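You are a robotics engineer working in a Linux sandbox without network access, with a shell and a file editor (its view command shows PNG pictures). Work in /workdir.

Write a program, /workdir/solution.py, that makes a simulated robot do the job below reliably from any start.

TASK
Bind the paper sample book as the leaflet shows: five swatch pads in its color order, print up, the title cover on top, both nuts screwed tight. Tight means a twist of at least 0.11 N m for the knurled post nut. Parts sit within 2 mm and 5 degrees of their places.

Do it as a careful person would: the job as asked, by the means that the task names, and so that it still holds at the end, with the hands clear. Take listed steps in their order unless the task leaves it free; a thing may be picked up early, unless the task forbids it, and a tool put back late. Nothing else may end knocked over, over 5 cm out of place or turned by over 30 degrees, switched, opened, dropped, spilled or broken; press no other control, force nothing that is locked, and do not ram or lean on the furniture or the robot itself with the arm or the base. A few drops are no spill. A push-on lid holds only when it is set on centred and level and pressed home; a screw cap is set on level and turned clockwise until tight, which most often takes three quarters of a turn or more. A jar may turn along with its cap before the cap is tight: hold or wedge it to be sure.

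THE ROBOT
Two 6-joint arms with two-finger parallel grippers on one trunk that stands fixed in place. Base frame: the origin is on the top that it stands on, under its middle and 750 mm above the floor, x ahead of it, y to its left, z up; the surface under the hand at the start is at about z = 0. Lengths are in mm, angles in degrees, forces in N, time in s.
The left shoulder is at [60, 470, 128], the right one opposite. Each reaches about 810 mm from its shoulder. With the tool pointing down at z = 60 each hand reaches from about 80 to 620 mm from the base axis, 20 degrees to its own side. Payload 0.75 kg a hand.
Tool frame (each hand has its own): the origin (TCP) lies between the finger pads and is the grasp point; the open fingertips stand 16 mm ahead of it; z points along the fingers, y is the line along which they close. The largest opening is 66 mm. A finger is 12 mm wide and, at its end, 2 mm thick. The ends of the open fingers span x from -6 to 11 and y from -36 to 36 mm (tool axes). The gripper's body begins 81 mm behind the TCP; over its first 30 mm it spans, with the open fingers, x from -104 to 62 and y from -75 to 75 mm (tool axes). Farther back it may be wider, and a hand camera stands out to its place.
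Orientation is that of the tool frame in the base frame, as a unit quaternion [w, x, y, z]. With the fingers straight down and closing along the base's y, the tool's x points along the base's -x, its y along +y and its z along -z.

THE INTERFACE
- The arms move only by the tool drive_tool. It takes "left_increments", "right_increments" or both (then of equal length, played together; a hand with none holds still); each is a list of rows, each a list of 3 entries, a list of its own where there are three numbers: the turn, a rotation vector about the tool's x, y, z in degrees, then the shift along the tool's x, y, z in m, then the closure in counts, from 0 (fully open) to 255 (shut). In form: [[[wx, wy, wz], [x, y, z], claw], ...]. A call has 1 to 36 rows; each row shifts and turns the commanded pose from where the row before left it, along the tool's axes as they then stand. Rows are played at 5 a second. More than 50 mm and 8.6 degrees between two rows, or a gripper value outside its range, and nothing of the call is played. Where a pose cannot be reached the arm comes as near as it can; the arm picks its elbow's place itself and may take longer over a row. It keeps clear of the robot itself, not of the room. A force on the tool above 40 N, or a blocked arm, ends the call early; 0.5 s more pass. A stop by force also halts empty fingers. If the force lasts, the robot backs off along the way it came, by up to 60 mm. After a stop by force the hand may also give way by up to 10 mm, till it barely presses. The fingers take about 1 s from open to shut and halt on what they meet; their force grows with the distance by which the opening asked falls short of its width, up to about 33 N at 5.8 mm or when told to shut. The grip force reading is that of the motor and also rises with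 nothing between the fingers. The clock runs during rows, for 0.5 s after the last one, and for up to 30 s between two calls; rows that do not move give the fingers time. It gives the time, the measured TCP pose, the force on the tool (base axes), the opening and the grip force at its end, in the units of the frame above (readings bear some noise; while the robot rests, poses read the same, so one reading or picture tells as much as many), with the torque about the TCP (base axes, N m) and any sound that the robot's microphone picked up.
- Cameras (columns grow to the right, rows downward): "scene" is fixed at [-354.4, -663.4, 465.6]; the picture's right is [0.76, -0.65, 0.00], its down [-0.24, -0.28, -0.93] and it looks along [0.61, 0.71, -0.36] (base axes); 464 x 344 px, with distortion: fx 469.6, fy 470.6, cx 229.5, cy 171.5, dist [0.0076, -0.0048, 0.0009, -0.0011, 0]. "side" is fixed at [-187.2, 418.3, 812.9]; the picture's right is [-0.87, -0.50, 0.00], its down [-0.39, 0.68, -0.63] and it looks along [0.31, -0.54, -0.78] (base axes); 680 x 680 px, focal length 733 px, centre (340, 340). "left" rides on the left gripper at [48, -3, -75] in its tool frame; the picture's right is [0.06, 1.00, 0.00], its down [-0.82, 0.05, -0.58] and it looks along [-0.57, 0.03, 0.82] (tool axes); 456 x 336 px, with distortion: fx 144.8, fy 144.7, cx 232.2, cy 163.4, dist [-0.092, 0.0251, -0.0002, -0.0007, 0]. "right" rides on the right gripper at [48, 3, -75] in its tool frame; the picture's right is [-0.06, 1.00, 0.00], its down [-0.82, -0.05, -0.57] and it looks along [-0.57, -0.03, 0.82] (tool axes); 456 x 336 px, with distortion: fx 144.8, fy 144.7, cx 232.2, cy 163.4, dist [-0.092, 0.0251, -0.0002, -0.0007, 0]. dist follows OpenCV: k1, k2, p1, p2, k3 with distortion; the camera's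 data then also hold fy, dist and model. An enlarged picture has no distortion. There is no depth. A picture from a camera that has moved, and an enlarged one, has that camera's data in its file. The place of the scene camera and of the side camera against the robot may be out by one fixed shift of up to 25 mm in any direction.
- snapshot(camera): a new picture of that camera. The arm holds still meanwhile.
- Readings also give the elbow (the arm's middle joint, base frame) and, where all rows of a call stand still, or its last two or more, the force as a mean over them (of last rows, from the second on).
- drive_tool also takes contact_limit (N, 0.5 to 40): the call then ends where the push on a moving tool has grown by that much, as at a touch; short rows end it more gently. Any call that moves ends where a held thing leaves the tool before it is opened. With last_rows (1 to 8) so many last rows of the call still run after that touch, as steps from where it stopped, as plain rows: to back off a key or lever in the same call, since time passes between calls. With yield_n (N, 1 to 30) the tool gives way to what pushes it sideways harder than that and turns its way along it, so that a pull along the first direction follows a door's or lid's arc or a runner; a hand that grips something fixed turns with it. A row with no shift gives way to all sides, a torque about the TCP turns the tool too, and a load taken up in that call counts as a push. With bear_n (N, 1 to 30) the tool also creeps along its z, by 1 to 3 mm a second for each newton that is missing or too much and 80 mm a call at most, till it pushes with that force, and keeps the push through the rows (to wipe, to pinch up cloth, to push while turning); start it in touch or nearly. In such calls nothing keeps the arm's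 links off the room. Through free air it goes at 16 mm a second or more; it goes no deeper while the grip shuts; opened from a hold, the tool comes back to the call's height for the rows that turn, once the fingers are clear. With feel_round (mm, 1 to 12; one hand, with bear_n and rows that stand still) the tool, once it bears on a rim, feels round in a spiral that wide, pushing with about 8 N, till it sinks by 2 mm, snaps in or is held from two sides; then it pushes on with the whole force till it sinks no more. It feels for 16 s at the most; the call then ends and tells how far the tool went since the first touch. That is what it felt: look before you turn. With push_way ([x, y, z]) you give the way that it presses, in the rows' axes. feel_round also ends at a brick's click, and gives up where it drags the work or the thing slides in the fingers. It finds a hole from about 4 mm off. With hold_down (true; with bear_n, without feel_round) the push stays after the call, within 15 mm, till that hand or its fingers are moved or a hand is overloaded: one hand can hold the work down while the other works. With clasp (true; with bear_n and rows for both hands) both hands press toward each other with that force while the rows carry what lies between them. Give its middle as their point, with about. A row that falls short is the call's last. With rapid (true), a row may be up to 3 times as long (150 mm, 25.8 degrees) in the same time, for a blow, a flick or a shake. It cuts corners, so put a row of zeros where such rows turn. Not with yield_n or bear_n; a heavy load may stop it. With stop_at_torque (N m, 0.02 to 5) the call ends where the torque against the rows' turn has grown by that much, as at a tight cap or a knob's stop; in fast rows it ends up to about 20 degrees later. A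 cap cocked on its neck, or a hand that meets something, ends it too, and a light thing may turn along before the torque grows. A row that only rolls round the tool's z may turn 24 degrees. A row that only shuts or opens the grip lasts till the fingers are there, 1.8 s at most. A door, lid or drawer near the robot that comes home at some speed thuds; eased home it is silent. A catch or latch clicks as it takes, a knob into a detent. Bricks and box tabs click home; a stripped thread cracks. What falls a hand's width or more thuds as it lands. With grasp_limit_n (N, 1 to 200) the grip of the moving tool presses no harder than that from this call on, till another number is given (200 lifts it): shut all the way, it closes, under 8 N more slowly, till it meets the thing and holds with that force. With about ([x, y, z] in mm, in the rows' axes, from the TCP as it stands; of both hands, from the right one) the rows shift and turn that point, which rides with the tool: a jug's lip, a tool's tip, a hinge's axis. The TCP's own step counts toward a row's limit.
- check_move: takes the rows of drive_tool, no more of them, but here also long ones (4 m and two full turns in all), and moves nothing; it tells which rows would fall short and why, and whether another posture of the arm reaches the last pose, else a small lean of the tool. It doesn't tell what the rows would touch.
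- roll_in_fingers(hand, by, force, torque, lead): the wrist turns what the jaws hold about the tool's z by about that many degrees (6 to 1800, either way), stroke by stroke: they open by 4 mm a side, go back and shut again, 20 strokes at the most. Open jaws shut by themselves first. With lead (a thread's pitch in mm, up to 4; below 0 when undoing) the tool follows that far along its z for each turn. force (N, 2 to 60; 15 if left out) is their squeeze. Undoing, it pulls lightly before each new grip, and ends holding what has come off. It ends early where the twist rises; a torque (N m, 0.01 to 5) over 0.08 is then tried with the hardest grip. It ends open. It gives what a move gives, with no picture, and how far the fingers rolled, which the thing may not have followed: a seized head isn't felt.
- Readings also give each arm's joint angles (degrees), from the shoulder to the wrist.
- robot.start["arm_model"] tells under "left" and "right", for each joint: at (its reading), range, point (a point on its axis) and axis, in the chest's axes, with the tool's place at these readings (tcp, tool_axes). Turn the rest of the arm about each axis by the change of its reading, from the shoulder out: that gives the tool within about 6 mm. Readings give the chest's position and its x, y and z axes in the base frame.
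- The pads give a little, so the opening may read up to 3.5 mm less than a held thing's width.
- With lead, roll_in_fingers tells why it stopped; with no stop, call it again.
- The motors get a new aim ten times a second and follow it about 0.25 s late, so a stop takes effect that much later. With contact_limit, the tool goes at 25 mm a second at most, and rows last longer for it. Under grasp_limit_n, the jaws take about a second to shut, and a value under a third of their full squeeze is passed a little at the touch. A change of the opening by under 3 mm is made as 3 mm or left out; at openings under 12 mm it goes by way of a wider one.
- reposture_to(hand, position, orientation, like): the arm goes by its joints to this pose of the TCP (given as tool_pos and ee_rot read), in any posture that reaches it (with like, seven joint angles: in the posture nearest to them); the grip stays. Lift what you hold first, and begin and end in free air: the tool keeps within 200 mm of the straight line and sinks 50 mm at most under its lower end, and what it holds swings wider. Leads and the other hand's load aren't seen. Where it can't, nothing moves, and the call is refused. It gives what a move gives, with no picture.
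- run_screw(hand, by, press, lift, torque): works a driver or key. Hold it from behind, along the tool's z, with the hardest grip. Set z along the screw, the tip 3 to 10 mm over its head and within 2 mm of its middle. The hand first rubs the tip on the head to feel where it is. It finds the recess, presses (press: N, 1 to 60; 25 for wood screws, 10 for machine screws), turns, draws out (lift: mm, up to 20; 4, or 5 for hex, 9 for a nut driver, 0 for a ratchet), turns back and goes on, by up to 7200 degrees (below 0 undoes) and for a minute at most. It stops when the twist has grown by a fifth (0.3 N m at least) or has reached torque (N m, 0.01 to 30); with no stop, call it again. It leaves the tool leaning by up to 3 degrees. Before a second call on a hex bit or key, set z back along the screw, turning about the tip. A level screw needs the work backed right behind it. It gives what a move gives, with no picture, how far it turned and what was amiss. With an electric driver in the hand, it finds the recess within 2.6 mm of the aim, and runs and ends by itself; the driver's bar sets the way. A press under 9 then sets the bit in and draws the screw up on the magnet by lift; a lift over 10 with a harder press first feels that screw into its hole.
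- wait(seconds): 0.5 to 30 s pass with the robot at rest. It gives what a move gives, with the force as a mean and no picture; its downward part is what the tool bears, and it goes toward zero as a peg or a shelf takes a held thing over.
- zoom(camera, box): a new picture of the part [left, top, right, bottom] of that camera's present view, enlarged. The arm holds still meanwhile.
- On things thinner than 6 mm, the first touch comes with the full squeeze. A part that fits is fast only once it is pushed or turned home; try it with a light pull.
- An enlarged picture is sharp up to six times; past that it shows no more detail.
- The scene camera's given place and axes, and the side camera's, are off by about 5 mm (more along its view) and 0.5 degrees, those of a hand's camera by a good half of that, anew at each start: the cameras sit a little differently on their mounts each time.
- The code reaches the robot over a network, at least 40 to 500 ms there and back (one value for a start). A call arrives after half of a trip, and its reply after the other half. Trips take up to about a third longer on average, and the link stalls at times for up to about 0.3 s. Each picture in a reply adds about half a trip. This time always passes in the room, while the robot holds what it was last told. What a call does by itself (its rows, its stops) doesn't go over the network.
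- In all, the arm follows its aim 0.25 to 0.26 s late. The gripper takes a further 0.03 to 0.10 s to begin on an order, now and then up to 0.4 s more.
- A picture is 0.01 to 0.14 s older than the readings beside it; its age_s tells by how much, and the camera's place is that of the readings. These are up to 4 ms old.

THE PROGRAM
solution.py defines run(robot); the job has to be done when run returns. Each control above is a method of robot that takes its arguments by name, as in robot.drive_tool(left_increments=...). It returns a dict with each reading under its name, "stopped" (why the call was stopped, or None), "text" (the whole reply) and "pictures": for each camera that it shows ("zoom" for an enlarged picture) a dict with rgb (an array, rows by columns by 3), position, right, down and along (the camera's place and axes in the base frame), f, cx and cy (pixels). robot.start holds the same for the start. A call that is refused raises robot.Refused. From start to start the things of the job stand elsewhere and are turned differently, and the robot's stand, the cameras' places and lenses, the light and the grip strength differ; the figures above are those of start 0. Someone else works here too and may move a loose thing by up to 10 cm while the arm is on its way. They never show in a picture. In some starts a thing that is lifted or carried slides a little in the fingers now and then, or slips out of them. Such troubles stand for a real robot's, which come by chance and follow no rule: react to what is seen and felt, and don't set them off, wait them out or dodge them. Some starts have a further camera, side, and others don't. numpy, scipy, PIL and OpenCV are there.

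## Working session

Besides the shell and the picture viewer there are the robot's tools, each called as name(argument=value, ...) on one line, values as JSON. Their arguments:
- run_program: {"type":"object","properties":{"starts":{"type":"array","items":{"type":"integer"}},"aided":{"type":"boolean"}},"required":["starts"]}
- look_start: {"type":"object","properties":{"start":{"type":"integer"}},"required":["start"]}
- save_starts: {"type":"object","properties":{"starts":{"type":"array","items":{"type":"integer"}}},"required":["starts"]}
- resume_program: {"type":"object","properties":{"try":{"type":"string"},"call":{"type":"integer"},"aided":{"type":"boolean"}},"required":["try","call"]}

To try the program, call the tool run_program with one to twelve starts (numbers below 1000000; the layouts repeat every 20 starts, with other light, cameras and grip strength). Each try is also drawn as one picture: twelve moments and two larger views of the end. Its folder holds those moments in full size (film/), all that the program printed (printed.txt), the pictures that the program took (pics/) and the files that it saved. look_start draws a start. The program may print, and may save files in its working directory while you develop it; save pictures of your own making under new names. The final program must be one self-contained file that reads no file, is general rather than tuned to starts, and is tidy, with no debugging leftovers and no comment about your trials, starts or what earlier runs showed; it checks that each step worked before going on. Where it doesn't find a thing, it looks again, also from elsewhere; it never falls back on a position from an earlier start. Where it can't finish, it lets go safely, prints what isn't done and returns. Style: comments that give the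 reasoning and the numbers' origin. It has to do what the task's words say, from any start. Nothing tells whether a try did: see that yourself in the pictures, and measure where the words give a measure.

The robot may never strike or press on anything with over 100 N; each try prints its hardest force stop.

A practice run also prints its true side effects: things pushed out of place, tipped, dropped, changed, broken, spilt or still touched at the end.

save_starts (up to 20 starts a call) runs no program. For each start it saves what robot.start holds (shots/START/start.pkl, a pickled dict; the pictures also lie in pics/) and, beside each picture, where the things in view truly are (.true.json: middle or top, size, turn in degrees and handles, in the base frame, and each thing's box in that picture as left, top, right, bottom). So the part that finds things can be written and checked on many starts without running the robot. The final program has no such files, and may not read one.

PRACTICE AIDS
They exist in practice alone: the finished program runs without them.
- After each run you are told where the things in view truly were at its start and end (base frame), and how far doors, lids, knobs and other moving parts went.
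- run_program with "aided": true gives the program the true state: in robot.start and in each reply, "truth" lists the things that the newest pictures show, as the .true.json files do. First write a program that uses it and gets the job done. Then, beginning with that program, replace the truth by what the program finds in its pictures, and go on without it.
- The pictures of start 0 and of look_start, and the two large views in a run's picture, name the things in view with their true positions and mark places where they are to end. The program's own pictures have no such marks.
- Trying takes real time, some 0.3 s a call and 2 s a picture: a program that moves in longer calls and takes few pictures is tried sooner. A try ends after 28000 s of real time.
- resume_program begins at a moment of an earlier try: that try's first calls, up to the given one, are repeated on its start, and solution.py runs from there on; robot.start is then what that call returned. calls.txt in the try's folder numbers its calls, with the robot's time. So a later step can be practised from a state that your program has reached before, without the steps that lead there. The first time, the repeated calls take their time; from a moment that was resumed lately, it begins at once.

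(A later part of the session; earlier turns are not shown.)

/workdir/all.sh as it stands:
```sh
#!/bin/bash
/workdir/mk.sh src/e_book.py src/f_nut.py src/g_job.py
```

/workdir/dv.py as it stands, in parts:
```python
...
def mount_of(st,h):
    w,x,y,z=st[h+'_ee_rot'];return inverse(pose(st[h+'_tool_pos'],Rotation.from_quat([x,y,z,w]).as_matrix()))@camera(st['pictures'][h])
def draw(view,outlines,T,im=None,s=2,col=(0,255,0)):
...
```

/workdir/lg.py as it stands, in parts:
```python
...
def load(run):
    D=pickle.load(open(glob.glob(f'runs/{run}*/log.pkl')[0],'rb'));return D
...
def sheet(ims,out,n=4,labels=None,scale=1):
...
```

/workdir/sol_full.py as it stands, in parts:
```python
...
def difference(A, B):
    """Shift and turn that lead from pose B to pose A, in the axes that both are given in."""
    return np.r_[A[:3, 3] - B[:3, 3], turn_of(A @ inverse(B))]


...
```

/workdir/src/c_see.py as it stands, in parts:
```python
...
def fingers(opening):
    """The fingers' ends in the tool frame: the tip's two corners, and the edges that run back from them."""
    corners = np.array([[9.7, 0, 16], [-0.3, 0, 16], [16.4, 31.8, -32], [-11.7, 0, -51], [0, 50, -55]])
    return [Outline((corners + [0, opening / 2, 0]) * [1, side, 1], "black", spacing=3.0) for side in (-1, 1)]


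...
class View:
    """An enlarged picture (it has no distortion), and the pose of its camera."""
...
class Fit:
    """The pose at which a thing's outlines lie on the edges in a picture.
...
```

```bash
cd /workdir && cat src/f_nut.py src/g_job.py src/dev.py; cat tr.sh t24.py lg.py dv.py t1.py
```

```text
# ---------------------------------------------------------------- the nuts

NUT_IN_TOOL = np.array([1.0, 0, 12.5])      # near the axis of the last joint; the fingertips stay 3.5 mm clear


def nut_grasp(place, yaw, tilt=0):
    return pointing_down(place, yaw, tilt) @ pose(-NUT_IN_TOOL)


def bore_heading(nut):
    return np.degrees(np.arctan2(-nut[1, 2], -nut[0, 2]))


def is_lying(nut):
    return abs(nut[2, 2]) < 0.7


def examine_nut(hand, place, yaw, spotter):
    """Finds the nut near a place from above, and which end its bore is at. Returns its pose, or None."""
    end_on, other_sides = False, [40, -80]
    for _ in range(8):
        # A lying nut is looked at along its axis, from 20 mm further back, so that one end shows.
        hand.travel(hand.within_reach(pointing_down(place + (0, 0, 80), yaw) @ pose((20 * end_on, 0, 0))))
        spots, nut = spotter(hand.look(tag='nutwide')), None
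        if spots:
            last, place = place, min(spots, key=lambda spot: np.linalg.norm(spot - place))
            P('  spot', place, len(spots))  #DEV
            if np.linalg.norm((place - last)[:2]) > 20:
                continue
            view = hand.look_closely(place, 'nut')
            nut = fit_nut(view, place)
        if nut is None:
            if not other_sides:
                break
            yaw, end_on = yaw + other_sides.pop(0), False
            continue
        if apply(inverse(nut), view.camera[:3, 3])[2] > 0:
            nut = nut @ OTHER_END
        if end_on or not is_lying(nut):
            return nut if shows_bore(view, nut) else nut @ OTHER_END
        place, end_on = nut[:3, 3], True
        yaw = bore_heading(nut) + 180 * (not hand.clears(nut_grasp(place, bore_heading(nut))))
    return None


def take_nut(hand, nut, yaw, tilt):
    """Grips a nut by its knurl, with a last look from close by. Returns its pose in the fingers."""
    hand.grip(38)
    hand.travel(raised(nut_grasp(nut[:3, 3], yaw, tilt), 30))
    hand.hover(nut_grasp(nut[:3, 3], yaw, tilt), 18, [NUT_IN_TOOL], 2.0)
    seen = fit_nut(hand.look_closely(nut[:3, 3], 'nutnear'), nut[:3, 3])
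    P('  near', None if seen is None else (seen - nut)[:3, 3])  #DEV
    if seen is None or np.linalg.norm((seen - nut)[:3, 3]) > 15:
        raise Trouble("the nut has moved")
    hand.sink(hand.hover(nut_grasp(seen[:3, 3], yaw, tilt), 18, [NUT_IN_TOOL], 1.0))
    held = inverse(hand.at) @ pose(seen[:3, 3], nut[:3, :3])
    held[1, 3] = 0
    hand.shut_on("nut", 2 * NUT_RADIUS, hand.HARDEST)
    hand.rise()
    return held


class Post:
    """A post as one hand finds it in the posture for screwing (another posture shifts it by millimetres).

    A nut rests 3.3 mm deep on the post, and is home at 7.7 mm, after 5.5 turns of 0.8 mm."""

    STROKE = 180
    RUNNING = 0.09                  # N m: over a free nut's 0.02, under the 0.12 to 0.25 at which the fingers slip
    TIGHT, AIM = 0.12, 0.15         # the task's 0.11 N m, with the least and the wanted margin

    def __init__(self, book, hand, hole):
        self.hand, self.length = hand, POST_HEIGHT - book.height
        if hand not in book.measured:
            book.look_at(hand)
        book.pose_for(hand)
        hand.travel(self.station(book, hand, hole))
        self.view = hand.look(tag='top')
        ends = book.post_ends(hand, self.view)
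        self.tip, self.bend = ends @ pose(hole), hand.bend.copy()
        self.upright = pose(turn=(ends @ book.grasp(hand))[:3, :3])
        self.nut = track_nut(hand.look_closely(self.tip[:3, 3], 'bare'), raised(self.tip, 1.5))
        if self.nut is None:
            self.tip = self.tip @ pose(find_tip(hand, self.tip))

    @staticmethod
    def station(book, hand, hole):
        """The tool's pose for looking at a post."""
        return book.as_seen_by(hand) @ pose(hole + [0, 0, POST_HEIGHT + 43], book.grasp(hand)[:3, :3])

    def depth(self, nut):
        return -apply(inverse(self.tip) @ nut, BORE)[2]

    def set_nut(self, held):
        """Sets a held nut on the post, and starts its thread before letting go."""
        hand = self.hand
        hand.bend = self.bend.copy()

        def on_tip():
            return pose(self.tip[:3, 3]) @ self.upright @ pose(-apply(held, BORE))

        hand.travel(raised(on_tip(), 30))
        for _ in range(4):
            held = hand.holding_nut(held)
            hand.hover(on_tip(), 26, apply(held, [BORE]), 1.0)      # from here the tip shows beside the nut
            self.tip = self.tip @ pose(find_tip(hand, self.tip))
            hand.sink(hand.hover(on_tip(), 4, apply(held, [BORE]), 0.5), 5)
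            hand.shake_toward(raised(on_tip(), -7))
            held = hand.holding_nut(held)
            P('  on post', self.depth(hand.at @ held), apply(inverse(self.tip) @ hand.at @ held, BORE), hand.force)  #DEV
            if self.depth(hand.at @ held) > 1.8:
                hand.taken_at, self.nut = None, hand.at @ held
                hand.roll(120)
                return hand.ease_off()
            hand.move(raised(hand.at, 30))
        raise Trouble("the nut's bore missed the post")

    def regrip(self):
        """Opens, turns back, and brings the last joint's axis onto the post's for the next grip."""
        hand = self.hand
        hand.grip(34)
        back = self.upright @ pose(turn=(0, 0, -45))
        goal = pose((*self.nut[:2, 3], self.tip[2, 3] - self.length + FINGERTIP + 3)) @ back
        if hand.at[2, 3] > goal[2, 3] + 15:
            hand.travel(raised(goal, 18))
        else:
            hand.roll((hand.joints_for(goal) - hand.q)[5] * np.sign(hand.axes[5] @ hand.tool[:3, 2]))
        nut = track_nut(hand.look_closely(self.nut[:3, 3], 'open'), self.nut)
        if nut is None:
            raise Trouble("the nut is not on the post")
        self.nut, goal[:2, 3] = pose(nut[:3, 3]), nut[:2, 3]
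        P('  nut at', nut[:3, 3], 'depth', self.depth(nut), 'in tool', (inverse(hand.at) @ nut)[:3, 3])  #DEV
        hand.hover(goal @ pose((-0.5, 0, 0)), 0, [NUT_IN_TOOL], 0.9)

    def twists(self, count, enough=np.inf):
        """Turns on in steps of 4 degrees, which add 0.025 N m each once the nut is down.

        Gives the highest torque about the post, as a mean of three readings, each of which scatters by 0.03."""
        readings, best = [], 0.0
        for _ in range(count):
            if self.hand.roll(4):
                break
            readings.append(self.hand.reply[self.hand.hand + "_moment"][2])
            best = max(best, sum(readings[-3:]) / 3)
            if best > enough or readings[-1] < best - 0.07:     # a falling torque: the fingers slip
                break
        P('  twists', readings, best, self.hand.width)  #DEV
        return best, readings

    def screw(self):
        """Runs the nut down in half turns, and tightens it till the wrist reads enough torque."""
        hand, down, twist, grips = self.hand, False, 0.0, 0
        for _ in range(32):
            self.regrip()
            if not down:
                hand.grip(0, hand.HARDEST)
                q = hand.q[5]  #DEV
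                down = hand.roll(self.STROKE, stop_at_torque=self.RUNNING) and self.depth(self.nut) > self.length - 2
                P('  roll', hand.q[5] - q, 'M', hand.reply[hand.hand + '_moment'][2], hand.width, hand.reply[hand.hand + '_grip_force'], (hand.reply['stopped'] or '')[:70])  #DEV
                continue
            if not grips:       # the same steps with open fingers show the joint's own friction
                friction = np.mean(self.twists(6)[1])
                self.regrip()
            hand.grip(0, hand.HARDEST)
            reached = self.twists(7, friction + self.AIM)[0] - friction
            down, twist, grips = reached > 0.05, max(twist, reached), grips + 1
            if twist > self.AIM or (twist > self.TIGHT and grips > 3):
                hand.grip(34)
                hand.look_closely(self.nut[:3, 3], 'end')  #DEV
                print("A nut is screwed down with %.2f N m." % twist)
                return hand.let_go()
        raise Trouble("the nut does not get tight")


# ---------------------------------------------------------------- the job

class Job:
    ATTEMPTS = 8
    # Where a hand looks from (as for Hand.station): over its own half, the middle, back at the robot, ahead.
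    LOOKOUTS = [Hand.PARKED, (220, 110, 200, 90), (190, 170, 200, 0), (280, 170, 230, 180)]
    NUT_LOOKOUTS = [(170, 60, 200, 180), (170, 160, 200, 180), (170, 130, 200, 90), (330, 160, 200, 90)] + LOOKOUTS
    READING = [(274, 100, 330, 168, -58), (280, 160, 340, 175, -54), (270, 120, 280, 158, -65)]

    def __init__(self, robot):
        self.robot, self.book = robot, Book()
        self.hands = [Hand(robot, "right"), Hand(robot, "left")]
        self.hand = self.hands[0]       # the one at work; the other is parked
        self.leaflet = None
        self.survey = []                # the first picture of each hand
        self.cleared = []               # bare spots of the board, where parts have lain
        self.nuts = []                  # where loose nuts were seen
        self.no_nut = []                # places where something else looked like a nut
        self.to_do = ["reading the leaflet", "the five pads", "the title cover", "one nut", "the other nut"]

    def do(self):
        for hand in self.hands:
            hand.park()
        self.survey = [hand.look(tag='survey') for hand in self.hands]
        order, self.leaflet = self.insist(lambda again: self.search("the leaflet", read_leaflet, self.READING))
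        print("The leaflet's order, from the bottom up:", ", ".join(order))
        parts = [Part(colour + " pad", colour, PAD) for colour in order] + [Part("title cover", "navy", COVER)]
        self.to_do[:3] = ["the " + part.name for part in parts]
        self.book.start_from(self.sighting("the back cover", self.book.find, False))
        for part in parts:
            P(part.name, self.hand.reply['clock'])  #DEV
            self.insist(lambda again: part in self.book.parts or self.add(part, again))
            self.to_do.pop(0)
        # The hand nearer to the nuts screws what it reaches. A post that only one hand reaches comes first,
        # while that hand has the choice of the nuts.
        self.nuts = self.insist(lambda again: self.find_nuts())
        self.hands.sort(key=lambda hand: hand.distance_to(np.mean(self.nuts, axis=0)))
        for hole in sorted(HOLES, key=lambda hole: len(self.hands_for(hole))):
            P('post', hole, self.hand.reply['clock'])  #DEV
            self.insist(lambda again: self.fasten(hole))
            self.to_do.pop(0)

    def insist(self, step):
        for attempt in range(self.ATTEMPTS):
            try:
                return step(attempt > 0)
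            except (Trouble, self.robot.Refused) as trouble:
                print("A step has to be done again:", trouble)
                P('TROUBLE', trouble)  #DEV
                self.hand.let_go()
        raise Trouble("no success in %d attempts" % self.ATTEMPTS)

    def use(self, hand):
        if hand is not self.hand:
            self.hand.park()
        self.hand = hand
        return hand

    def search(self, what, finder, lookouts=LOOKOUTS):
        """Looks from one place after another till the finder has found something."""
        for lookout in lookouts:
            for hand in sorted(self.hands, key=lambda hand: hand is not self.hand):
                if hand.reaches(hand.station(*lookout)):
                    self.use(hand).travel(hand.station(*lookout))
                    found = finder(hand.look(tag='search'))
                    if found is not None:
                        return found
        raise Trouble(what + " is nowhere to be seen")

    def before_leaflet(self, place):
        """What seems to lie behind the leaflet's foot, 47 mm down the sheet, is printed on it."""
        return unit(self.leaflet[:2, 2]) @ (place - apply(self.leaflet, (0, -47, 0)))[:2] > 15

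    def sighting(self, what, finder, anew):
        """A thing's rough pose, from the first pictures if they show it."""

        def real(view):
            T = finder(view)
            return T if T is not None and self.before_leaflet(T[:3, 3]) else None

        found = [T for T in map(real, [] if anew else self.survey) if T is not None]
        return found[0] if found else self.search(what, real)

    def add(self, part, again):
        """Puts the next part on the book."""
        book = self.book

        def finder(view):       # a part that has fallen may lie on the book
            found = (find_part(view, part, height)[0] for height in (BATTEN_TOP + part.thickness, 60))
            return next((T for T in found if T is not None), None)

        T = self.sighting("the " + part.name, finder, again)
        T = pose((*T[:2, 3], max(T[2, 3], BATTEN_TOP + part.thickness)), (0, 0, heading(T)))
        P('  sighted', T[:3, 3], heading(T))  #DEV
        if book.measured_by and np.linalg.norm((T - book.sighting)[:2, 3]) < 80:
            hand = self.use(book.measured_by)
        else:
            if again:
                book.start_from(self.sighting("the book", book.find, True))
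            hand = self.use(min(self.hands, key=lambda hand: hand.distance_to(T[:3, 3])))
            if book.measured_by is not hand:
                book.measure(hand, book.look_at(hand))
        held = hand.pick(part, T, book.grasp(hand))
        if not again:
            self.cleared.append(np.r_[(hand.at @ held)[:2, 3], BOARD_TOP + 8])
        try:
            book.lower(hand, part, book.thread(hand, part, held))
        except Trouble as trouble:      # it may have dropped onto the posts all the same
            print("A mishap on the way to the book:", trouble)
            P('TROUBLE', trouble)  #DEV
            hand.let_go()
            return book.seat(hand, part, 35)
        book.seat(hand, part)

    def hands_for(self, hole):
        return [hand for hand in self.hands if hand.gets_to(Post.station(self.book, hand, hole))]

    @property
    def across(self):
        """The yaw for taking a nut: the fingers close along the board's edge, the camera is toward the robot."""
        return heading(self.book.sighting) + 90 * np.sign(self.book.sighting[:3, 1] @ -self.book.sighting[:3, 3])

    def loose_nuts(self, view):
        """The places of the nuts in a picture that aren't on a post, or None."""
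        top, found = raised(self.book.as_seen_by(self.hand), self.book.height + 8), []
        for place in spot_nuts(view):
            on_top = view.on_plane(view.project(place), top)
            doubt = 0.13 * np.linalg.norm(apply(top, on_top) - view.camera[:3, 3])      # a bend of 7 degrees
            if amid_navy(view, place):
                place = apply(top, on_top)
                if np.any(np.abs(on_top) > np.array(COVER) / 2):
                    continue
            if (np.linalg.norm(HOLES - on_top, axis=1).min() > doubt and self.before_leaflet(place)
                    and all(np.linalg.norm(place - other) > 25 for other in self.no_nut)
                    and min(hand.distance_to(place) for hand in self.hands) < 620):
                found.append(place)
        return found or None

    def find_nuts(self):
        try:
            return self.search("a nut", self.loose_nuts, self.NUT_LOOKOUTS)
        except Trouble:
            self.no_nut = []        # those places get another look
            raise

    def fasten(self, hole):
        """Fetches a nut for a post, unless it has one, and screws it tight."""
        hands = self.hands_for(hole)
        if not hands:
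            raise Trouble("no hand reaches the post")
        post = Post(self.book, self.use(hands[0]), hole)
        if post.nut is None:
            self.nuts = sorted(self.nuts or self.loose_nuts(post.view) or self.find_nuts(), key=post.hand.distance_to)
            post.set_nut(self.fetch_nut(post.hand, self.nuts.pop(0)))
        post.screw()

    def fetch_nut(self, taker, place):
        """Ends with a nut in the taker's fingers, gripped from straight above, its bore down.

        Any other nut is carried to a bare spot first; there it is tipped by 75 degrees at a time (the gripper's
        body allows +30 to -45), and falls the rest of a quarter turn by itself."""
        yaw = self.across
        for _ in range(8):
            hand = self.use(next((hand for hand in [taker] + self.hands if hand.gets_to(nut_grasp(place, yaw))), taker))
            nut = examine_nut(hand, place, yaw, self.loose_nuts)
            if nut is None:
                self.no_nut.append(place)
                raise Trouble("no nut is where one was seen")
            place, upright = nut[:3, 3], lean(nut) < 45
            outward = heading(self.book.sighting @ self.book.grasp(hand))
            bore = bore_heading(nut) if is_lying(nut) else outward
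            P('  nut', place, nut[:3, 2], hand.hand)  #DEV
            if not upright and self.can_tip(hand, place, bore) and self.is_cleared(place):
                take_nut(hand, nut, bore, 30)
                yaw, goal = bore, nut_grasp(np.r_[place[:2], place[2] + 2 * (not is_lying(nut))], bore, -45)
            else:
                # Close to the robot's stand only a leaning or turned gripper has room.
                yaws = (bore, bore + 180) if is_lying(nut) else self.across + np.array([0, -30, 30])
                grips = [(yaw, tilt) for tilt in (0, 15) for yaw in yaws]
                grip = next((grip for grip in grips if hand.clears(nut_grasp(place, *grip))), None)
                if grip is None:
                    raise Trouble("the nut lies out of reach")
                if upright and hand is taker and grip[1] == 0:
                    return take_nut(hand, nut, *grip)
                turn, yaw = (outward - bore, outward) if is_lying(nut) else (0, self.across)
                place = self.bare_spot(hand, grip[0] + turn, taker if upright else None, outward)
                goal = nut_grasp(place, grip[0] + turn, grip[1])
                take_nut(hand, nut, *grip)
            hand.travel(raised(goal, 14))
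            hand.touch_down(goal)
            hand.release()
            hand.let_go()
        raise Trouble("the nut does not come to stand on its bore")

    @staticmethod
    def can_tip(hand, place, yaw):
        return all(hand.gets_to(nut_grasp(place, yaw, tilt)) for tilt in (30, -45))

    def is_cleared(self, place):
        return any(np.linalg.norm((place - spot)[:2]) < 30 for spot in self.cleared)

    def bare_spot(self, hand, yaw, taker, outward):
        """Where a hand can set a nut down, for the taker to pick it up or else for tipping it."""
        in_front = [apply(self.book.sighting, (x, -68, BOARD_TOP + 8 - BACK_TOP)) for x in (0, 45, -45)]
        for spot in sorted(self.cleared, key=hand.distance_to) + (in_front if taker else []):
            useful = taker.gets_to(nut_grasp(spot, self.across)) if taker else self.can_tip(hand, spot, outward)
            if useful and hand.gets_to(nut_grasp(spot, yaw)):
                return spot
        raise Trouble("there is no bare spot for the nut")


def run(robot):
    job = Job(robot)
    try:
        job.do()
    except (Trouble, robot.Refused) as trouble:
        print("Giving up:", trouble)
        P('GIVING UP', trouble)  #DEV
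    for hand in sorted(job.hands, key=lambda hand: hand is not job.hand):
        try:
            hand.let_go()
            hand.park()
        except (Trouble, robot.Refused) as trouble:
            print("The %s hand could not be parked: %s" % (hand.hand, trouble))
    print("Not done: " + ", ".join(job.to_do) if job.to_do else "The book is bound.")


import pickle as _pickle
_calls=[]
class _Log:
    def __init__(s, robot):
        s._r = robot; s.start = robot.start; s.Refused = robot.Refused; s.calls = _calls
    def __getattr__(s, name):
        def call(**k):
            try:
                r = getattr(s._r, name)(**k)
            except s.Refused as e:
                s.calls.append((name, k, str(e))); raise
            s.calls.append((name, k, r)); return r
        return call
    def note(s, *a):
        s.calls.append(('note', a, None))
        if a[0]=='hover': P('    hover',*a[1:])
_run = run
def run(robot):
    log = _Log(robot)
    try:
        _run(log)
    finally:
        open('trace.txt','w').write('\n'.join(_out)+'\n')
        _pickle.dump(dict(start=robot.start, calls=log.calls), open('log.pkl', 'wb'))
np.set_printoptions(suppress=True,linewidth=200)
_out=[]
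def P(*a): _out.append('%4d '%len(_calls)+' '.join(str(np.round(x,2) if isinstance(x,(np.ndarray,float,np.floating)) else x) for x in a))
#!/bin/bash
# tr.sh RUN FROM TO [extra grep -v patterns]
awk -v a=$2 -v b=$3 '$1>=a && $1<=b' runs/$1/trace.txt | grep -v -E "${4:-NOTHING}" | cut -c1-170
from dv import *
import glob,sys
for run in sorted(glob.glob('runs/%s_*'%sys.argv[1])):
    D=load(run[5:]);M={}
    for i,(n,k,r) in enumerate(D['calls']):
        if n=='zoom':
            note=D['calls'][i-1][1];h=k['camera'];m=note[3]
            if h not in M: M[h]=[m,None]
            elif M[h][1] is None and np.abs(m-M[h][0]).max()>1e-6: M[h][1]=(i,np.round((m-M[h][0])[:3,3],1).tolist())
    print(run[14:],{h[0]:v[1] for h,v in M.items()},end=' | ')
import pickle,glob,numpy as np,cv2
def load(run):
    D=pickle.load(open(glob.glob(f'runs/{run}*/log.pkl')[0],'rb'));return D
def pics(D):
    out=[];tag=None
    for i,(n,k,r) in enumerate(D['calls']):
        if n=='note': tag=k[0]
        elif isinstance(r,dict) and r.get('pictures'):
            for c,p in r['pictures'].items(): out.append(dict(i=i,tag=tag,hand=k.get('camera'),pic=p,reply=r))
    return out
def sheet(ims,out,n=4,labels=None,scale=1):
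    ims=[cv2.resize(i,None,fx=scale,fy=scale,interpolation=cv2.INTER_AREA if scale<1 else cv2.INTER_CUBIC) if scale!=1 else i for i in ims]
    H=max(i.shape[0] for i in ims);W=max(i.shape[1] for i in ims)
    M=np.zeros((H*((len(ims)+n-1)//n),W*min(n,len(ims)),3),np.uint8)
    for k,i in enumerate(ims):
        y,x=H*(k//n),W*(k%n);M[y:y+i.shape[0],x:x+i.shape[1]]=i
        if labels: cv2.putText(M,str(labels[k]),(x+3,y+12),0,.42,(255,0,255),1,cv2.LINE_AA)
    cv2.imwrite(out,M[...,::-1],[cv2.IMWRITE_JPEG_QUALITY,92])
from lg import *
import os
np.set_printoptions(suppress=True,precision=2,linewidth=200)
for f in ('a_geom','b_arm','c_see'): exec(open(f'src/{f}.py').read())
def camera(p): return pose(p['position'],Rotation.from_matrix(np.array([p['right'],p['down'],p['along']]).T).as_matrix())
class FakeRobot:
    def __init__(s,start): s.start=start
def mount_of(st,h):
    w,x,y,z=st[h+'_ee_rot'];return inverse(pose(st[h+'_tool_pos'],Rotation.from_quat([x,y,z,w]).as_matrix()))@camera(st['pictures'][h])
def draw(view,outlines,T,im=None,s=2,col=(0,255,0)):
    if im is None:
        im=cv2.resize(view.rgb.astype(np.uint8),None,fx=s,fy=s,interpolation=cv2.INTER_CUBIC)
        m=cv2.resize(view.hidden,None,fx=s,fy=s,interpolation=cv2.INTER_NEAREST)>0;im[m]=im[m]//2+np.uint8([0,40,60])
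    for o in outlines:
        p,n=o.samples(view,T)
        for u in view.project(apply(T,p)):
            if abs(u).max()<3000: cv2.circle(im,tuple(np.round(((u+.5)*s-.5)*8).astype(int).tolist()),6,col,-1,cv2.LINE_AA,3)
    return im
STARTS=(101,105,107,110,111,112,116,117)
def looks(run):
    """(index, tag, hand, view, arm at pose) for logged looks of the new Hand class"""
    D=load(run);out=[];A={h:Arm(FakeRobot(D['start']),h) for h in('left','right')}
    for i,(n,k,r) in enumerate(D['calls']):
        if n=='zoom':
            note=D['calls'][i-1][1];a=A[k['camera']];tag,q,bend,mount,width=note[:5];a.bend=bend
            at=a.forward(q);v=View(r['pictures']['zoom'],at@mount)
            for f in fingers(width-3): v.hide(apply(at,f.corners+[1.5,0,1.5]))
            out.append(dict(i=i,tag=tag,hand=a.hand,v=v,at=at,q=q,bend=bend,mount=mount,width=width,pic=r['pictures']['zoom']))
    return {o['i']:o for o in out}
def crop(v,point,r=24,s=10,raw=None):
    u=np.round(v.project(point)).astype(int);im=cv2.copyMakeBorder((v.rgb if raw is None else raw).astype(np.uint8),200,200,200,200,0)
    im=cv2.resize(im[u[1]+200-r:u[1]+200+r,u[0]+200-r:u[0]+200+r],None,fx=s,fy=s,interpolation=cv2.INTER_CUBIC)
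    def put(outs,T,col=(0,255,0)):
        for o in outs:
            for w in v.project(apply(T,o.samples(v,T)[0])):
                cv2.circle(im,tuple(np.round((w-u+r+.5)*s-.5).astype(int).tolist()),2,col,-1,cv2.LINE_AA)
    return im,put
def P(*a): print(*[np.round(x,2) if isinstance(x,(np.ndarray,float,np.floating)) else x for x in a])
from dv import *
import sys
D=load(sys.argv[1])
P=pics(D)
if len(sys.argv)>2: P=[p for p in P if eval(sys.argv[2],dict(i=p['i'],t=p['tag'],h=p['hand']))]
sheet([p['pic']['rgb'] for p in P],'v/t1.jpg',4 if len(P)<=16 else 6,[p['hand'][0]+' '+str(p['tag'])+' %d'%p['i'] for p in P],1 if len(P)<=16 else .66)
```

```bash
cd /workdir && ./all.sh && cat > u1.py <<'E'
from dv import *
import glob,sys
ims=[];lab=[]
for run in sorted(glob.glob('runs/023_*'))+sorted(glob.glob('runs/021_*')):
    D=load(run[5:]);seen={}
    for i,(n,k,r) in enumerate(D['calls']):
        if n=='zoom':
            h=k['camera']
            if seen.get(h,0)>=2 or k['box']!=[70,0,396,240]: continue
            seen[h]=seen.get(h,0)+1
            note=D['calls'][i-1][1];width=note[4]
            m=mount_of(D['start'],h)
            v=View(r['pictures']['zoom'],m)
            res=[]
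            for slack,reaches in (([3,3,3,.01,.01,.01],(20,12,7,4,2.5,2.5)),([6,6,6,.01,.01,.01],(30,20,12,7,4,2.5,2.5)),([6,6,6,.5,.5,.5],(30,20,12,7,4,2.5,2.5))):
                f=Fit(v,fingers(width),np.eye(4),slack,reaches)
                res.append('%.2f %d %s'%(f.share,f.count,np.round(difference(f.T,np.eye(4)),1)))
            print(run[9:],h[0],i,round(width),' | '.join(res))
E
python3 u1.py
```

```text
start200 r 4 66 0.88 178 [ 0.4 -0.7 -1.4  0.   0.   0. ] | 0.87 177 [ 0.4 -0.7 -1.5  0.   0.   0. ] | 0.94 191 [ 0.5 -0.7 -1.6  0.7  0.4  0.4]
start200 l 7 66 0.98 199 [ 1.2 -2.9 -3.5  0.   0.  -0. ] | 0.98 198 [ 1.2 -2.9 -3.5  0.   0.  -0. ] | 0.98 197 [ 1.3 -2.9 -3.6  0.1  0.3 -0. ]
start200 r 11 66 0.90 182 [ 0.4 -0.7 -1.7  0.   0.   0. ] | 0.65 113 [ 3.6  1.9 -9.6  0.   0.  -0. ] | 0.93 158 [  3.4   2.4 -11.    0.2   0.4   1.1]
start200 l 16 66 0.95 193 [ 1.2 -2.9 -3.5  0.   0.  -0. ] | 0.95 193 [ 1.2 -2.9 -3.5  0.   0.  -0. ] | 0.95 192 [ 1.3 -2.9 -3.6  0.1  0.3 -0. ]
start201 r 4 66 0.86 186 [-5.4  0.2  0.9 -0.   0.   0. ] | 0.87 187 [-5.4  0.2  1.  -0.   0.   0. ] | 0.91 196 [-5.3  0.4  0.7 -0.   0.2  0.2]
start201 l 7 66 0.90 203 [-0.2  2.   2.1 -0.   0.  -0. ] | 0.89 202 [-0.2  2.   2.1 -0.   0.  -0. ] | 0.86 203 [-0.1  1.9  2.1 -0.6  0.3 -0.3]
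start201 r 11 66 0.91 197 [-5.4  0.2  0.8  0.   0.   0. ] | 0.91 197 [-5.4  0.2  0.8  0.   0.   0. ] | 0.94 204 [-5.3  0.3  0.6  0.1  0.2  0.2]
start201 l 16 66 0.88 201 [-0.2  1.9  2.1 -0.   0.  -0. ] | 0.88 202 [-0.2  1.9  2.1 -0.   0.  -0. ] | 0.87 208 [-0.2  1.9  2.1 -0.6  0.3 -0.3]
start203 r 4 66 0.87 200 [ 1.   1.2  2.9  0.   0.  -0. ] | 0.87 200 [ 1.   1.2  3.   0.   0.  -0. ] | 0.89 209 [ 1.1  1.   2.8  0.2  0.2 -0.1]
start203 l 7 66 0.90 191 [-1.2 -1.9 -1.  -0.  -0.   0. ] | 0.90 191 [-1.2 -1.9 -1.  -0.  -0.   0. ] | 0.94 201 [-1.1 -1.8 -1.3 -0.1  0.2  0.3]
start203 r 11 66 0.83 193 [ 1.   1.2  3.1  0.   0.  -0. ] | 0.82 191 [ 1.   1.2  3.1  0.   0.  -0. ] | 0.84 197 [ 1.1  1.   2.9  0.2  0.1 -0.1]
start203 l 16 66 0.86 183 [-1.2 -1.9 -1.  -0.  -0.   0. ] | 0.86 183 [-1.2 -1.9 -1.  -0.  -0.   0. ] | 0.88 188 [-1.1 -1.7 -1.3 -0.1  0.3  0.3]
start204 r 4 66 0.96 196 [-0.8 -0.9 -1.4  0.   0.   0. ] | 0.97 198 [-0.8 -0.9 -1.4  0.   0.   0. ] | 0.97 197 [-0.7 -0.8 -1.5  0.5  0.1  0.3]
start204 l 7 66 0.90 197 [-1.8 -0.9  2.2  0.   0.  -0. ] | 0.90 197 [-1.8 -0.9  2.3  0.  -0.  -0. ] | 0.95 208 [-1.8 -1.   2.1 -0.1  0.2 -0.3]
start204 r 11 66 0.96 197 [-0.8 -0.9 -1.4  0.   0.   0. ] | 0.96 197 [-0.8 -0.9 -1.4  0.   0.   0. ] | 0.97 198 [-0.8 -0.8 -1.3  0.6  0.1  0.3]
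start204 l 16 66 0.86 189 [-1.8 -0.9  2.2  0.  -0.  -0. ] | 0.86 188 [-1.8 -0.9  2.3  0.  -0.  -0. ] | 0.92 202 [-1.8 -1.   2.1 -0.1  0.1 -0.3]
start206 r 4 66 0.90 199 [-4.1 -0.2  4.3  0.   0.  -0. ] | 0.90 200 [-4.1 -0.2  4.4  0.   0.  -0. ] | 0.88 199 [-4.1 -0.3  4.6  0.4  0.1  0.1]
start206 l 7 66 0.93 199 [-1.3 -1.4 -0.9  0.   0.  -0. ] | 0.93 199 [-1.3 -1.4 -0.9  0.   0.  -0. ] | 0.95 204 [-1.3 -1.5 -1.  -0.   0.3 -0.1]
start206 r 11 66 0.88 196 [-4.1 -0.2  4.3  0.   0.  -0. ] | 0.89 198 [-4.1 -0.2  4.4  0.   0.  -0. ] | 0.89 198 [-4.1 -0.3  4.5  0.4  0.   0.1]
start206 l 16 66 0.92 197 [-1.3 -1.4 -0.8  0.   0.  -0. ] | 0.92 197 [-1.3 -1.4 -0.8  0.   0.  -0. ] | 0.95 202 [-1.2 -1.5 -1.   0.1  0.3 -0.1]
start208 r 4 66 0.97 197 [ 2.   2.5 -0.4 -0.  -0.   0. ] | 0.97 198 [ 2.   2.5 -0.4 -0.   0.   0. ] | 0.97 197 [ 2.   2.6 -0.2 -0.1 -0.1  0.1]
start208 l 7 66 0.81 198 [ 2.2  0.5  2.5 -0.  -0.  -0. ] | 0.81 198 [ 2.2  0.5  2.5 -0.  -0.  -0. ] | 0.79 204 [ 2.1  0.5  2.8 -0.2 -0.4 -0.2]
start208 r 11 66 0.95 193 [ 2.   2.5 -0.3 -0.  -0.   0. ] | 0.95 193 [ 2.   2.5 -0.3 -0.  -0.   0. ] | 0.95 194 [ 2.   2.6 -0.2 -0.  -0.1  0.1]
start208 l 16 66 0.80 198 [ 2.2  0.5  2.5 -0.  -0.  -0. ] | 0.81 199 [ 2.2  0.5  2.6 -0.  -0.  -0. ] | 0.79 202 [ 2.1  0.4  2.9 -0.2 -0.3 -0.2]
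start209 r 4 66 0.99 200 [-2.   0.6 -2.3  0.   0.   0. ] | 0.99 200 [-2.   0.6 -2.4  0.   0.   0. ] | 0.99 201 [-2.   0.7 -2.4  0.2  0.2  0.2]
start209 l 7 66 0.78 201 [ 1.2 -0.9  3.2  0.   0.  -0. ] | 0.78 201 [ 1.2 -0.9  3.3  0.   0.  -0. ] | 0.77 199 [ 1.2 -1.   3.3  0.2 -0.  -0. ]
start209 r 11 66 0.96 195 [-2.   0.6 -2.4  0.   0.   0. ] | 0.96 195 [-2.   0.6 -2.4  0.   0.   0. ] | 0.97 196 [-2.   0.7 -2.5  0.2  0.3  0.2]
start209 l 16 66 0.78 201 [ 1.2 -0.9  3.3  0.   0.  -0. ] | 0.78 201 [ 1.2 -0.9  3.3  0.   0.  -0. ] | 0.78 202 [ 1.2 -1.   3.4  0.2 -0.  -0. ]
start213 r 4 66 0.76 158 [-1.  -3.7 -0.6  0.   0.   0. ] | 0.76 158 [-1.  -3.7 -0.6  0.   0.   0. ] | 0.92 193 [-0.9 -3.5  0.1  0.6 -0.1  0.9]
start213 l 7 66 0.91 193 [-0.8  0.9  0.2  0.  -0.  -0. ] | 0.91 193 [-0.8  0.9  0.2  0.  -0.  -0. ] | 0.98 208 [-0.8  0.7  0.1 -0.2  0.2 -0.4]
start213 r 11 66 0.75 155 [-1.  -3.7 -0.7  0.   0.   0. ] | 0.75 155 [-1.  -3.7 -0.7  0.   0.   0. ] | 0.90 189 [-0.9 -3.5  0.2  0.7  0.   0.9]
start213 l 16 66 0.89 190 [-0.9  0.9  0.4  0.   0.  -0. ] | 0.88 189 [-0.9  0.9  0.4  0.   0.  -0. ] | 0.92 197 [-0.8  0.8  0.3 -0.2  0.2 -0.3]
start214 r 4 66 0.71 169 [-7.4  1.5  7.5  0.   0.   0. ] | 0.69 168 [-7.4  1.5  7.7  0.   0.   0. ] | 0.74 179 [-7.4  1.6  7.6  0.2  0.3  0.3]
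start214 l 7 66 0.92 186 [ 1.9  0.8 -3.6 -0.  -0.   0. ] | 0.93 185 [ 1.9  0.9 -3.7 -0.  -0.   0. ] | 0.95 190 [ 1.9  1.  -3.8 -0.5  0.1 -0.1]
start214 r 11 66 0.76 175 [-7.3  1.4  7.1 -0.   0.   0. ] | 0.77 179 [-7.3  1.4  7.2 -0.   0.   0. ] | 0.80 182 [-7.3  1.5  7.2 -0.1  0.3  0.1]
start214 l 16 66 0.89 179 [ 1.8  0.8 -3.4 -0.   0.   0. ] | 0.90 181 [ 1.9  0.8 -3.5 -0.   0.   0. ] | 0.92 183 [ 2.   0.9 -3.7 -0.6  0.1 -0.1]
start215 r 4 66 0.94 199 [-0.5 -0.2  1.8  0.  -0.   0. ] | 0.94 199 [-0.6 -0.2  1.8  0.  -0.   0. ] | 0.97 205 [-0.6 -0.3  1.8  0.4 -0.1  0.2]
start215 l 7 66 0.82 202 [ 2.7 -1.9  2.3 -0.  -0.   0. ] | 0.82 202 [ 2.7 -1.9  2.3 -0.  -0.   0. ] | 0.82 201 [ 2.6 -1.9  2.3  0.1 -0.2  0.1]
start215 r 11 66 0.94 199 [-0.6 -0.2  1.9  0.  -0.   0. ] | 0.94 199 [-0.6 -0.2  2.   0.  -0.   0. ] | 0.96 204 [-0.6 -0.2  1.9  0.4 -0.1  0.2]
start215 l 16 66 0.77 192 [ 2.7 -1.9  2.4 -0.  -0.   0. ] | 0.77 192 [ 2.7 -1.9  2.4 -0.  -0.   0. ] | 0.76 191 [ 2.6 -1.9  2.5 -0.  -0.2  0. ]
start216 r 4 66 0.75 181 [-1.8 -0.4  4.7  0.   0.  -0. ] | 0.75 186 [-1.8 -0.4  5.   0.   0.  -0. ] | 0.79 205 [-1.8 -0.8  5.   0.8  0.3  0. ]
start216 l 7 66 0.92 196 [ 1.6 -1.6 -0.3 -0.   0.   0. ] | 0.92 196 [ 1.6 -1.6 -0.3 -0.   0.   0. ] | 0.92 196 [ 1.6 -1.5 -0.4 -0.   0.   0.1]
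start216 r 11 66 0.71 178 [-1.8 -0.5  5.   0.   0.  -0. ] | 0.70 183 [-1.9 -0.5  5.6  0.   0.  -0. ] | 0.72 188 [-1.8 -0.7  5.2  0.9  0.2  0.1]
start216 l 16 66 0.93 198 [ 1.6 -1.6 -0.4 -0.   0.   0. ] | 0.93 198 [ 1.6 -1.6 -0.4 -0.   0.   0. ] | 0.93 197 [ 1.6 -1.6 -0.4 -0.   0.   0.1]
start218 r 4 66 0.94 204 [-2.1  0.4  3.2  0.   0.  -0. ] | 0.94 205 [-2.1  0.4  3.2  0.   0.  -0. ] | 0.95 209 [-2.   0.3  3.3  0.4  0.5  0.1]
start218 l 7 66 0.94 203 [ 1.  -3.1  0.7  0.   0.  -0. ] | 0.94 203 [ 1.  -3.1  0.7  0.   0.  -0. ] | 0.95 205 [ 1.  -3.2  0.5  0.3  0.2 -0.1]
start218 r 11 66 0.93 202 [-2.2  0.4  3.5  0.   0.  -0. ] | 0.93 203 [-2.2  0.4  3.6  0.   0.  -0. ] | 0.94 205 [-2.   0.3  3.3  0.5  0.5  0.2]
start218 l 16 66 0.93 199 [ 1.  -3.1  0.7  0.   0.  -0. ] | 0.93 199 [ 1.  -3.1  0.7  0.   0.  -0. ] | 0.93 199 [ 1.  -3.2  0.5  0.3  0.2 -0.1]
start12 r 4 66 1.00 206 [ 0.4  0.8 -0.2  0.   0.  -0. ] | 1.00 206 [ 0.4  0.8 -0.2  0.   0.  -0. ] | 1.00 206 [ 0.5  0.7 -0.4  0.3  0.2  0. ]
start12 l 7 66 0.98 201 [ 2.5 -0.1 -1.6  0.   0.  -0. ] | 0.98 201 [ 2.5 -0.1 -1.6  0.   0.  -0. ] | 0.99 203 [ 2.4 -0.2 -1.3 -0.2  0.  -0.3]
start12 r 11 66 0.91 189 [ 0.4  0.7 -0.1  0.   0.  -0. ] | 0.91 189 [ 0.4  0.7 -0.1  0.   0.  -0. ] | 0.91 190 [ 0.4  0.6 -0.2  0.4  0.2  0.1]
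start12 l 16 66 0.97 199 [ 2.4 -0.1 -1.5  0.   0.  -0. ] | 0.97 199 [ 2.4 -0.1 -1.5  0.   0.  -0. ] | 0.96 198 [ 2.4 -0.3 -1.3 -0.2  0.  -0.3]
start6 r 4 66 0.94 199 [-3.  -0.2  0.8  0.   0.  -0. ] | 0.94 199 [-3.  -0.2  0.9  0.   0.  -0. ] | 0.96 204 [-2.9 -0.2  0.9  0.4  0.6  0.2]
start6 l 7 66 0.92 199 [-1.5 -1.1  0.9  0.   0.  -0. ] | 0.92 199 [-1.5 -1.1  0.9  0.   0.  -0. ] | 0.95 207 [-1.5 -1.1  0.7 -0.1  0.2 -0.3]
start6 r 11 66 0.95 202 [-3.1 -0.2  0.9  0.   0.  -0. ] | 0.95 202 [-3.1 -0.2  0.9  0.   0.  -0. ] | 0.97 206 [-2.9 -0.2  0.9  0.4  0.5  0.2]
start6 l 16 66 0.91 197 [-1.5 -1.1  0.9  0.  -0.  -0. ] | 0.91 197 [-1.5 -1.1  0.9  0.  -0.  -0. ] | 0.94 203 [-1.5 -1.1  0.8 -0.1  0.2 -0.2]
```

```bash
cd /workdir && cat > u2.py <<'E'
from dv import *
ims=[]
for run,i in (('023_start214',4),('023_start213',4),('023_start216',4),('023_start209',7)):
    D=load(run);n,k,r=D['calls'][i];h=k['camera'];width=D['calls'][i-1][1][4]
    v=View(r['pictures']['zoom'],mount_of(D['start'],h))
    f=Fit(v,fingers(width),np.eye(4),[4,4,4,.01,.01,.01])
    ims.append(draw(v,fingers(width),f.T,s=2))
sheet(ims,'v/t1.jpg',2)
E
python3 u2.py
```

```text
(no output)
```

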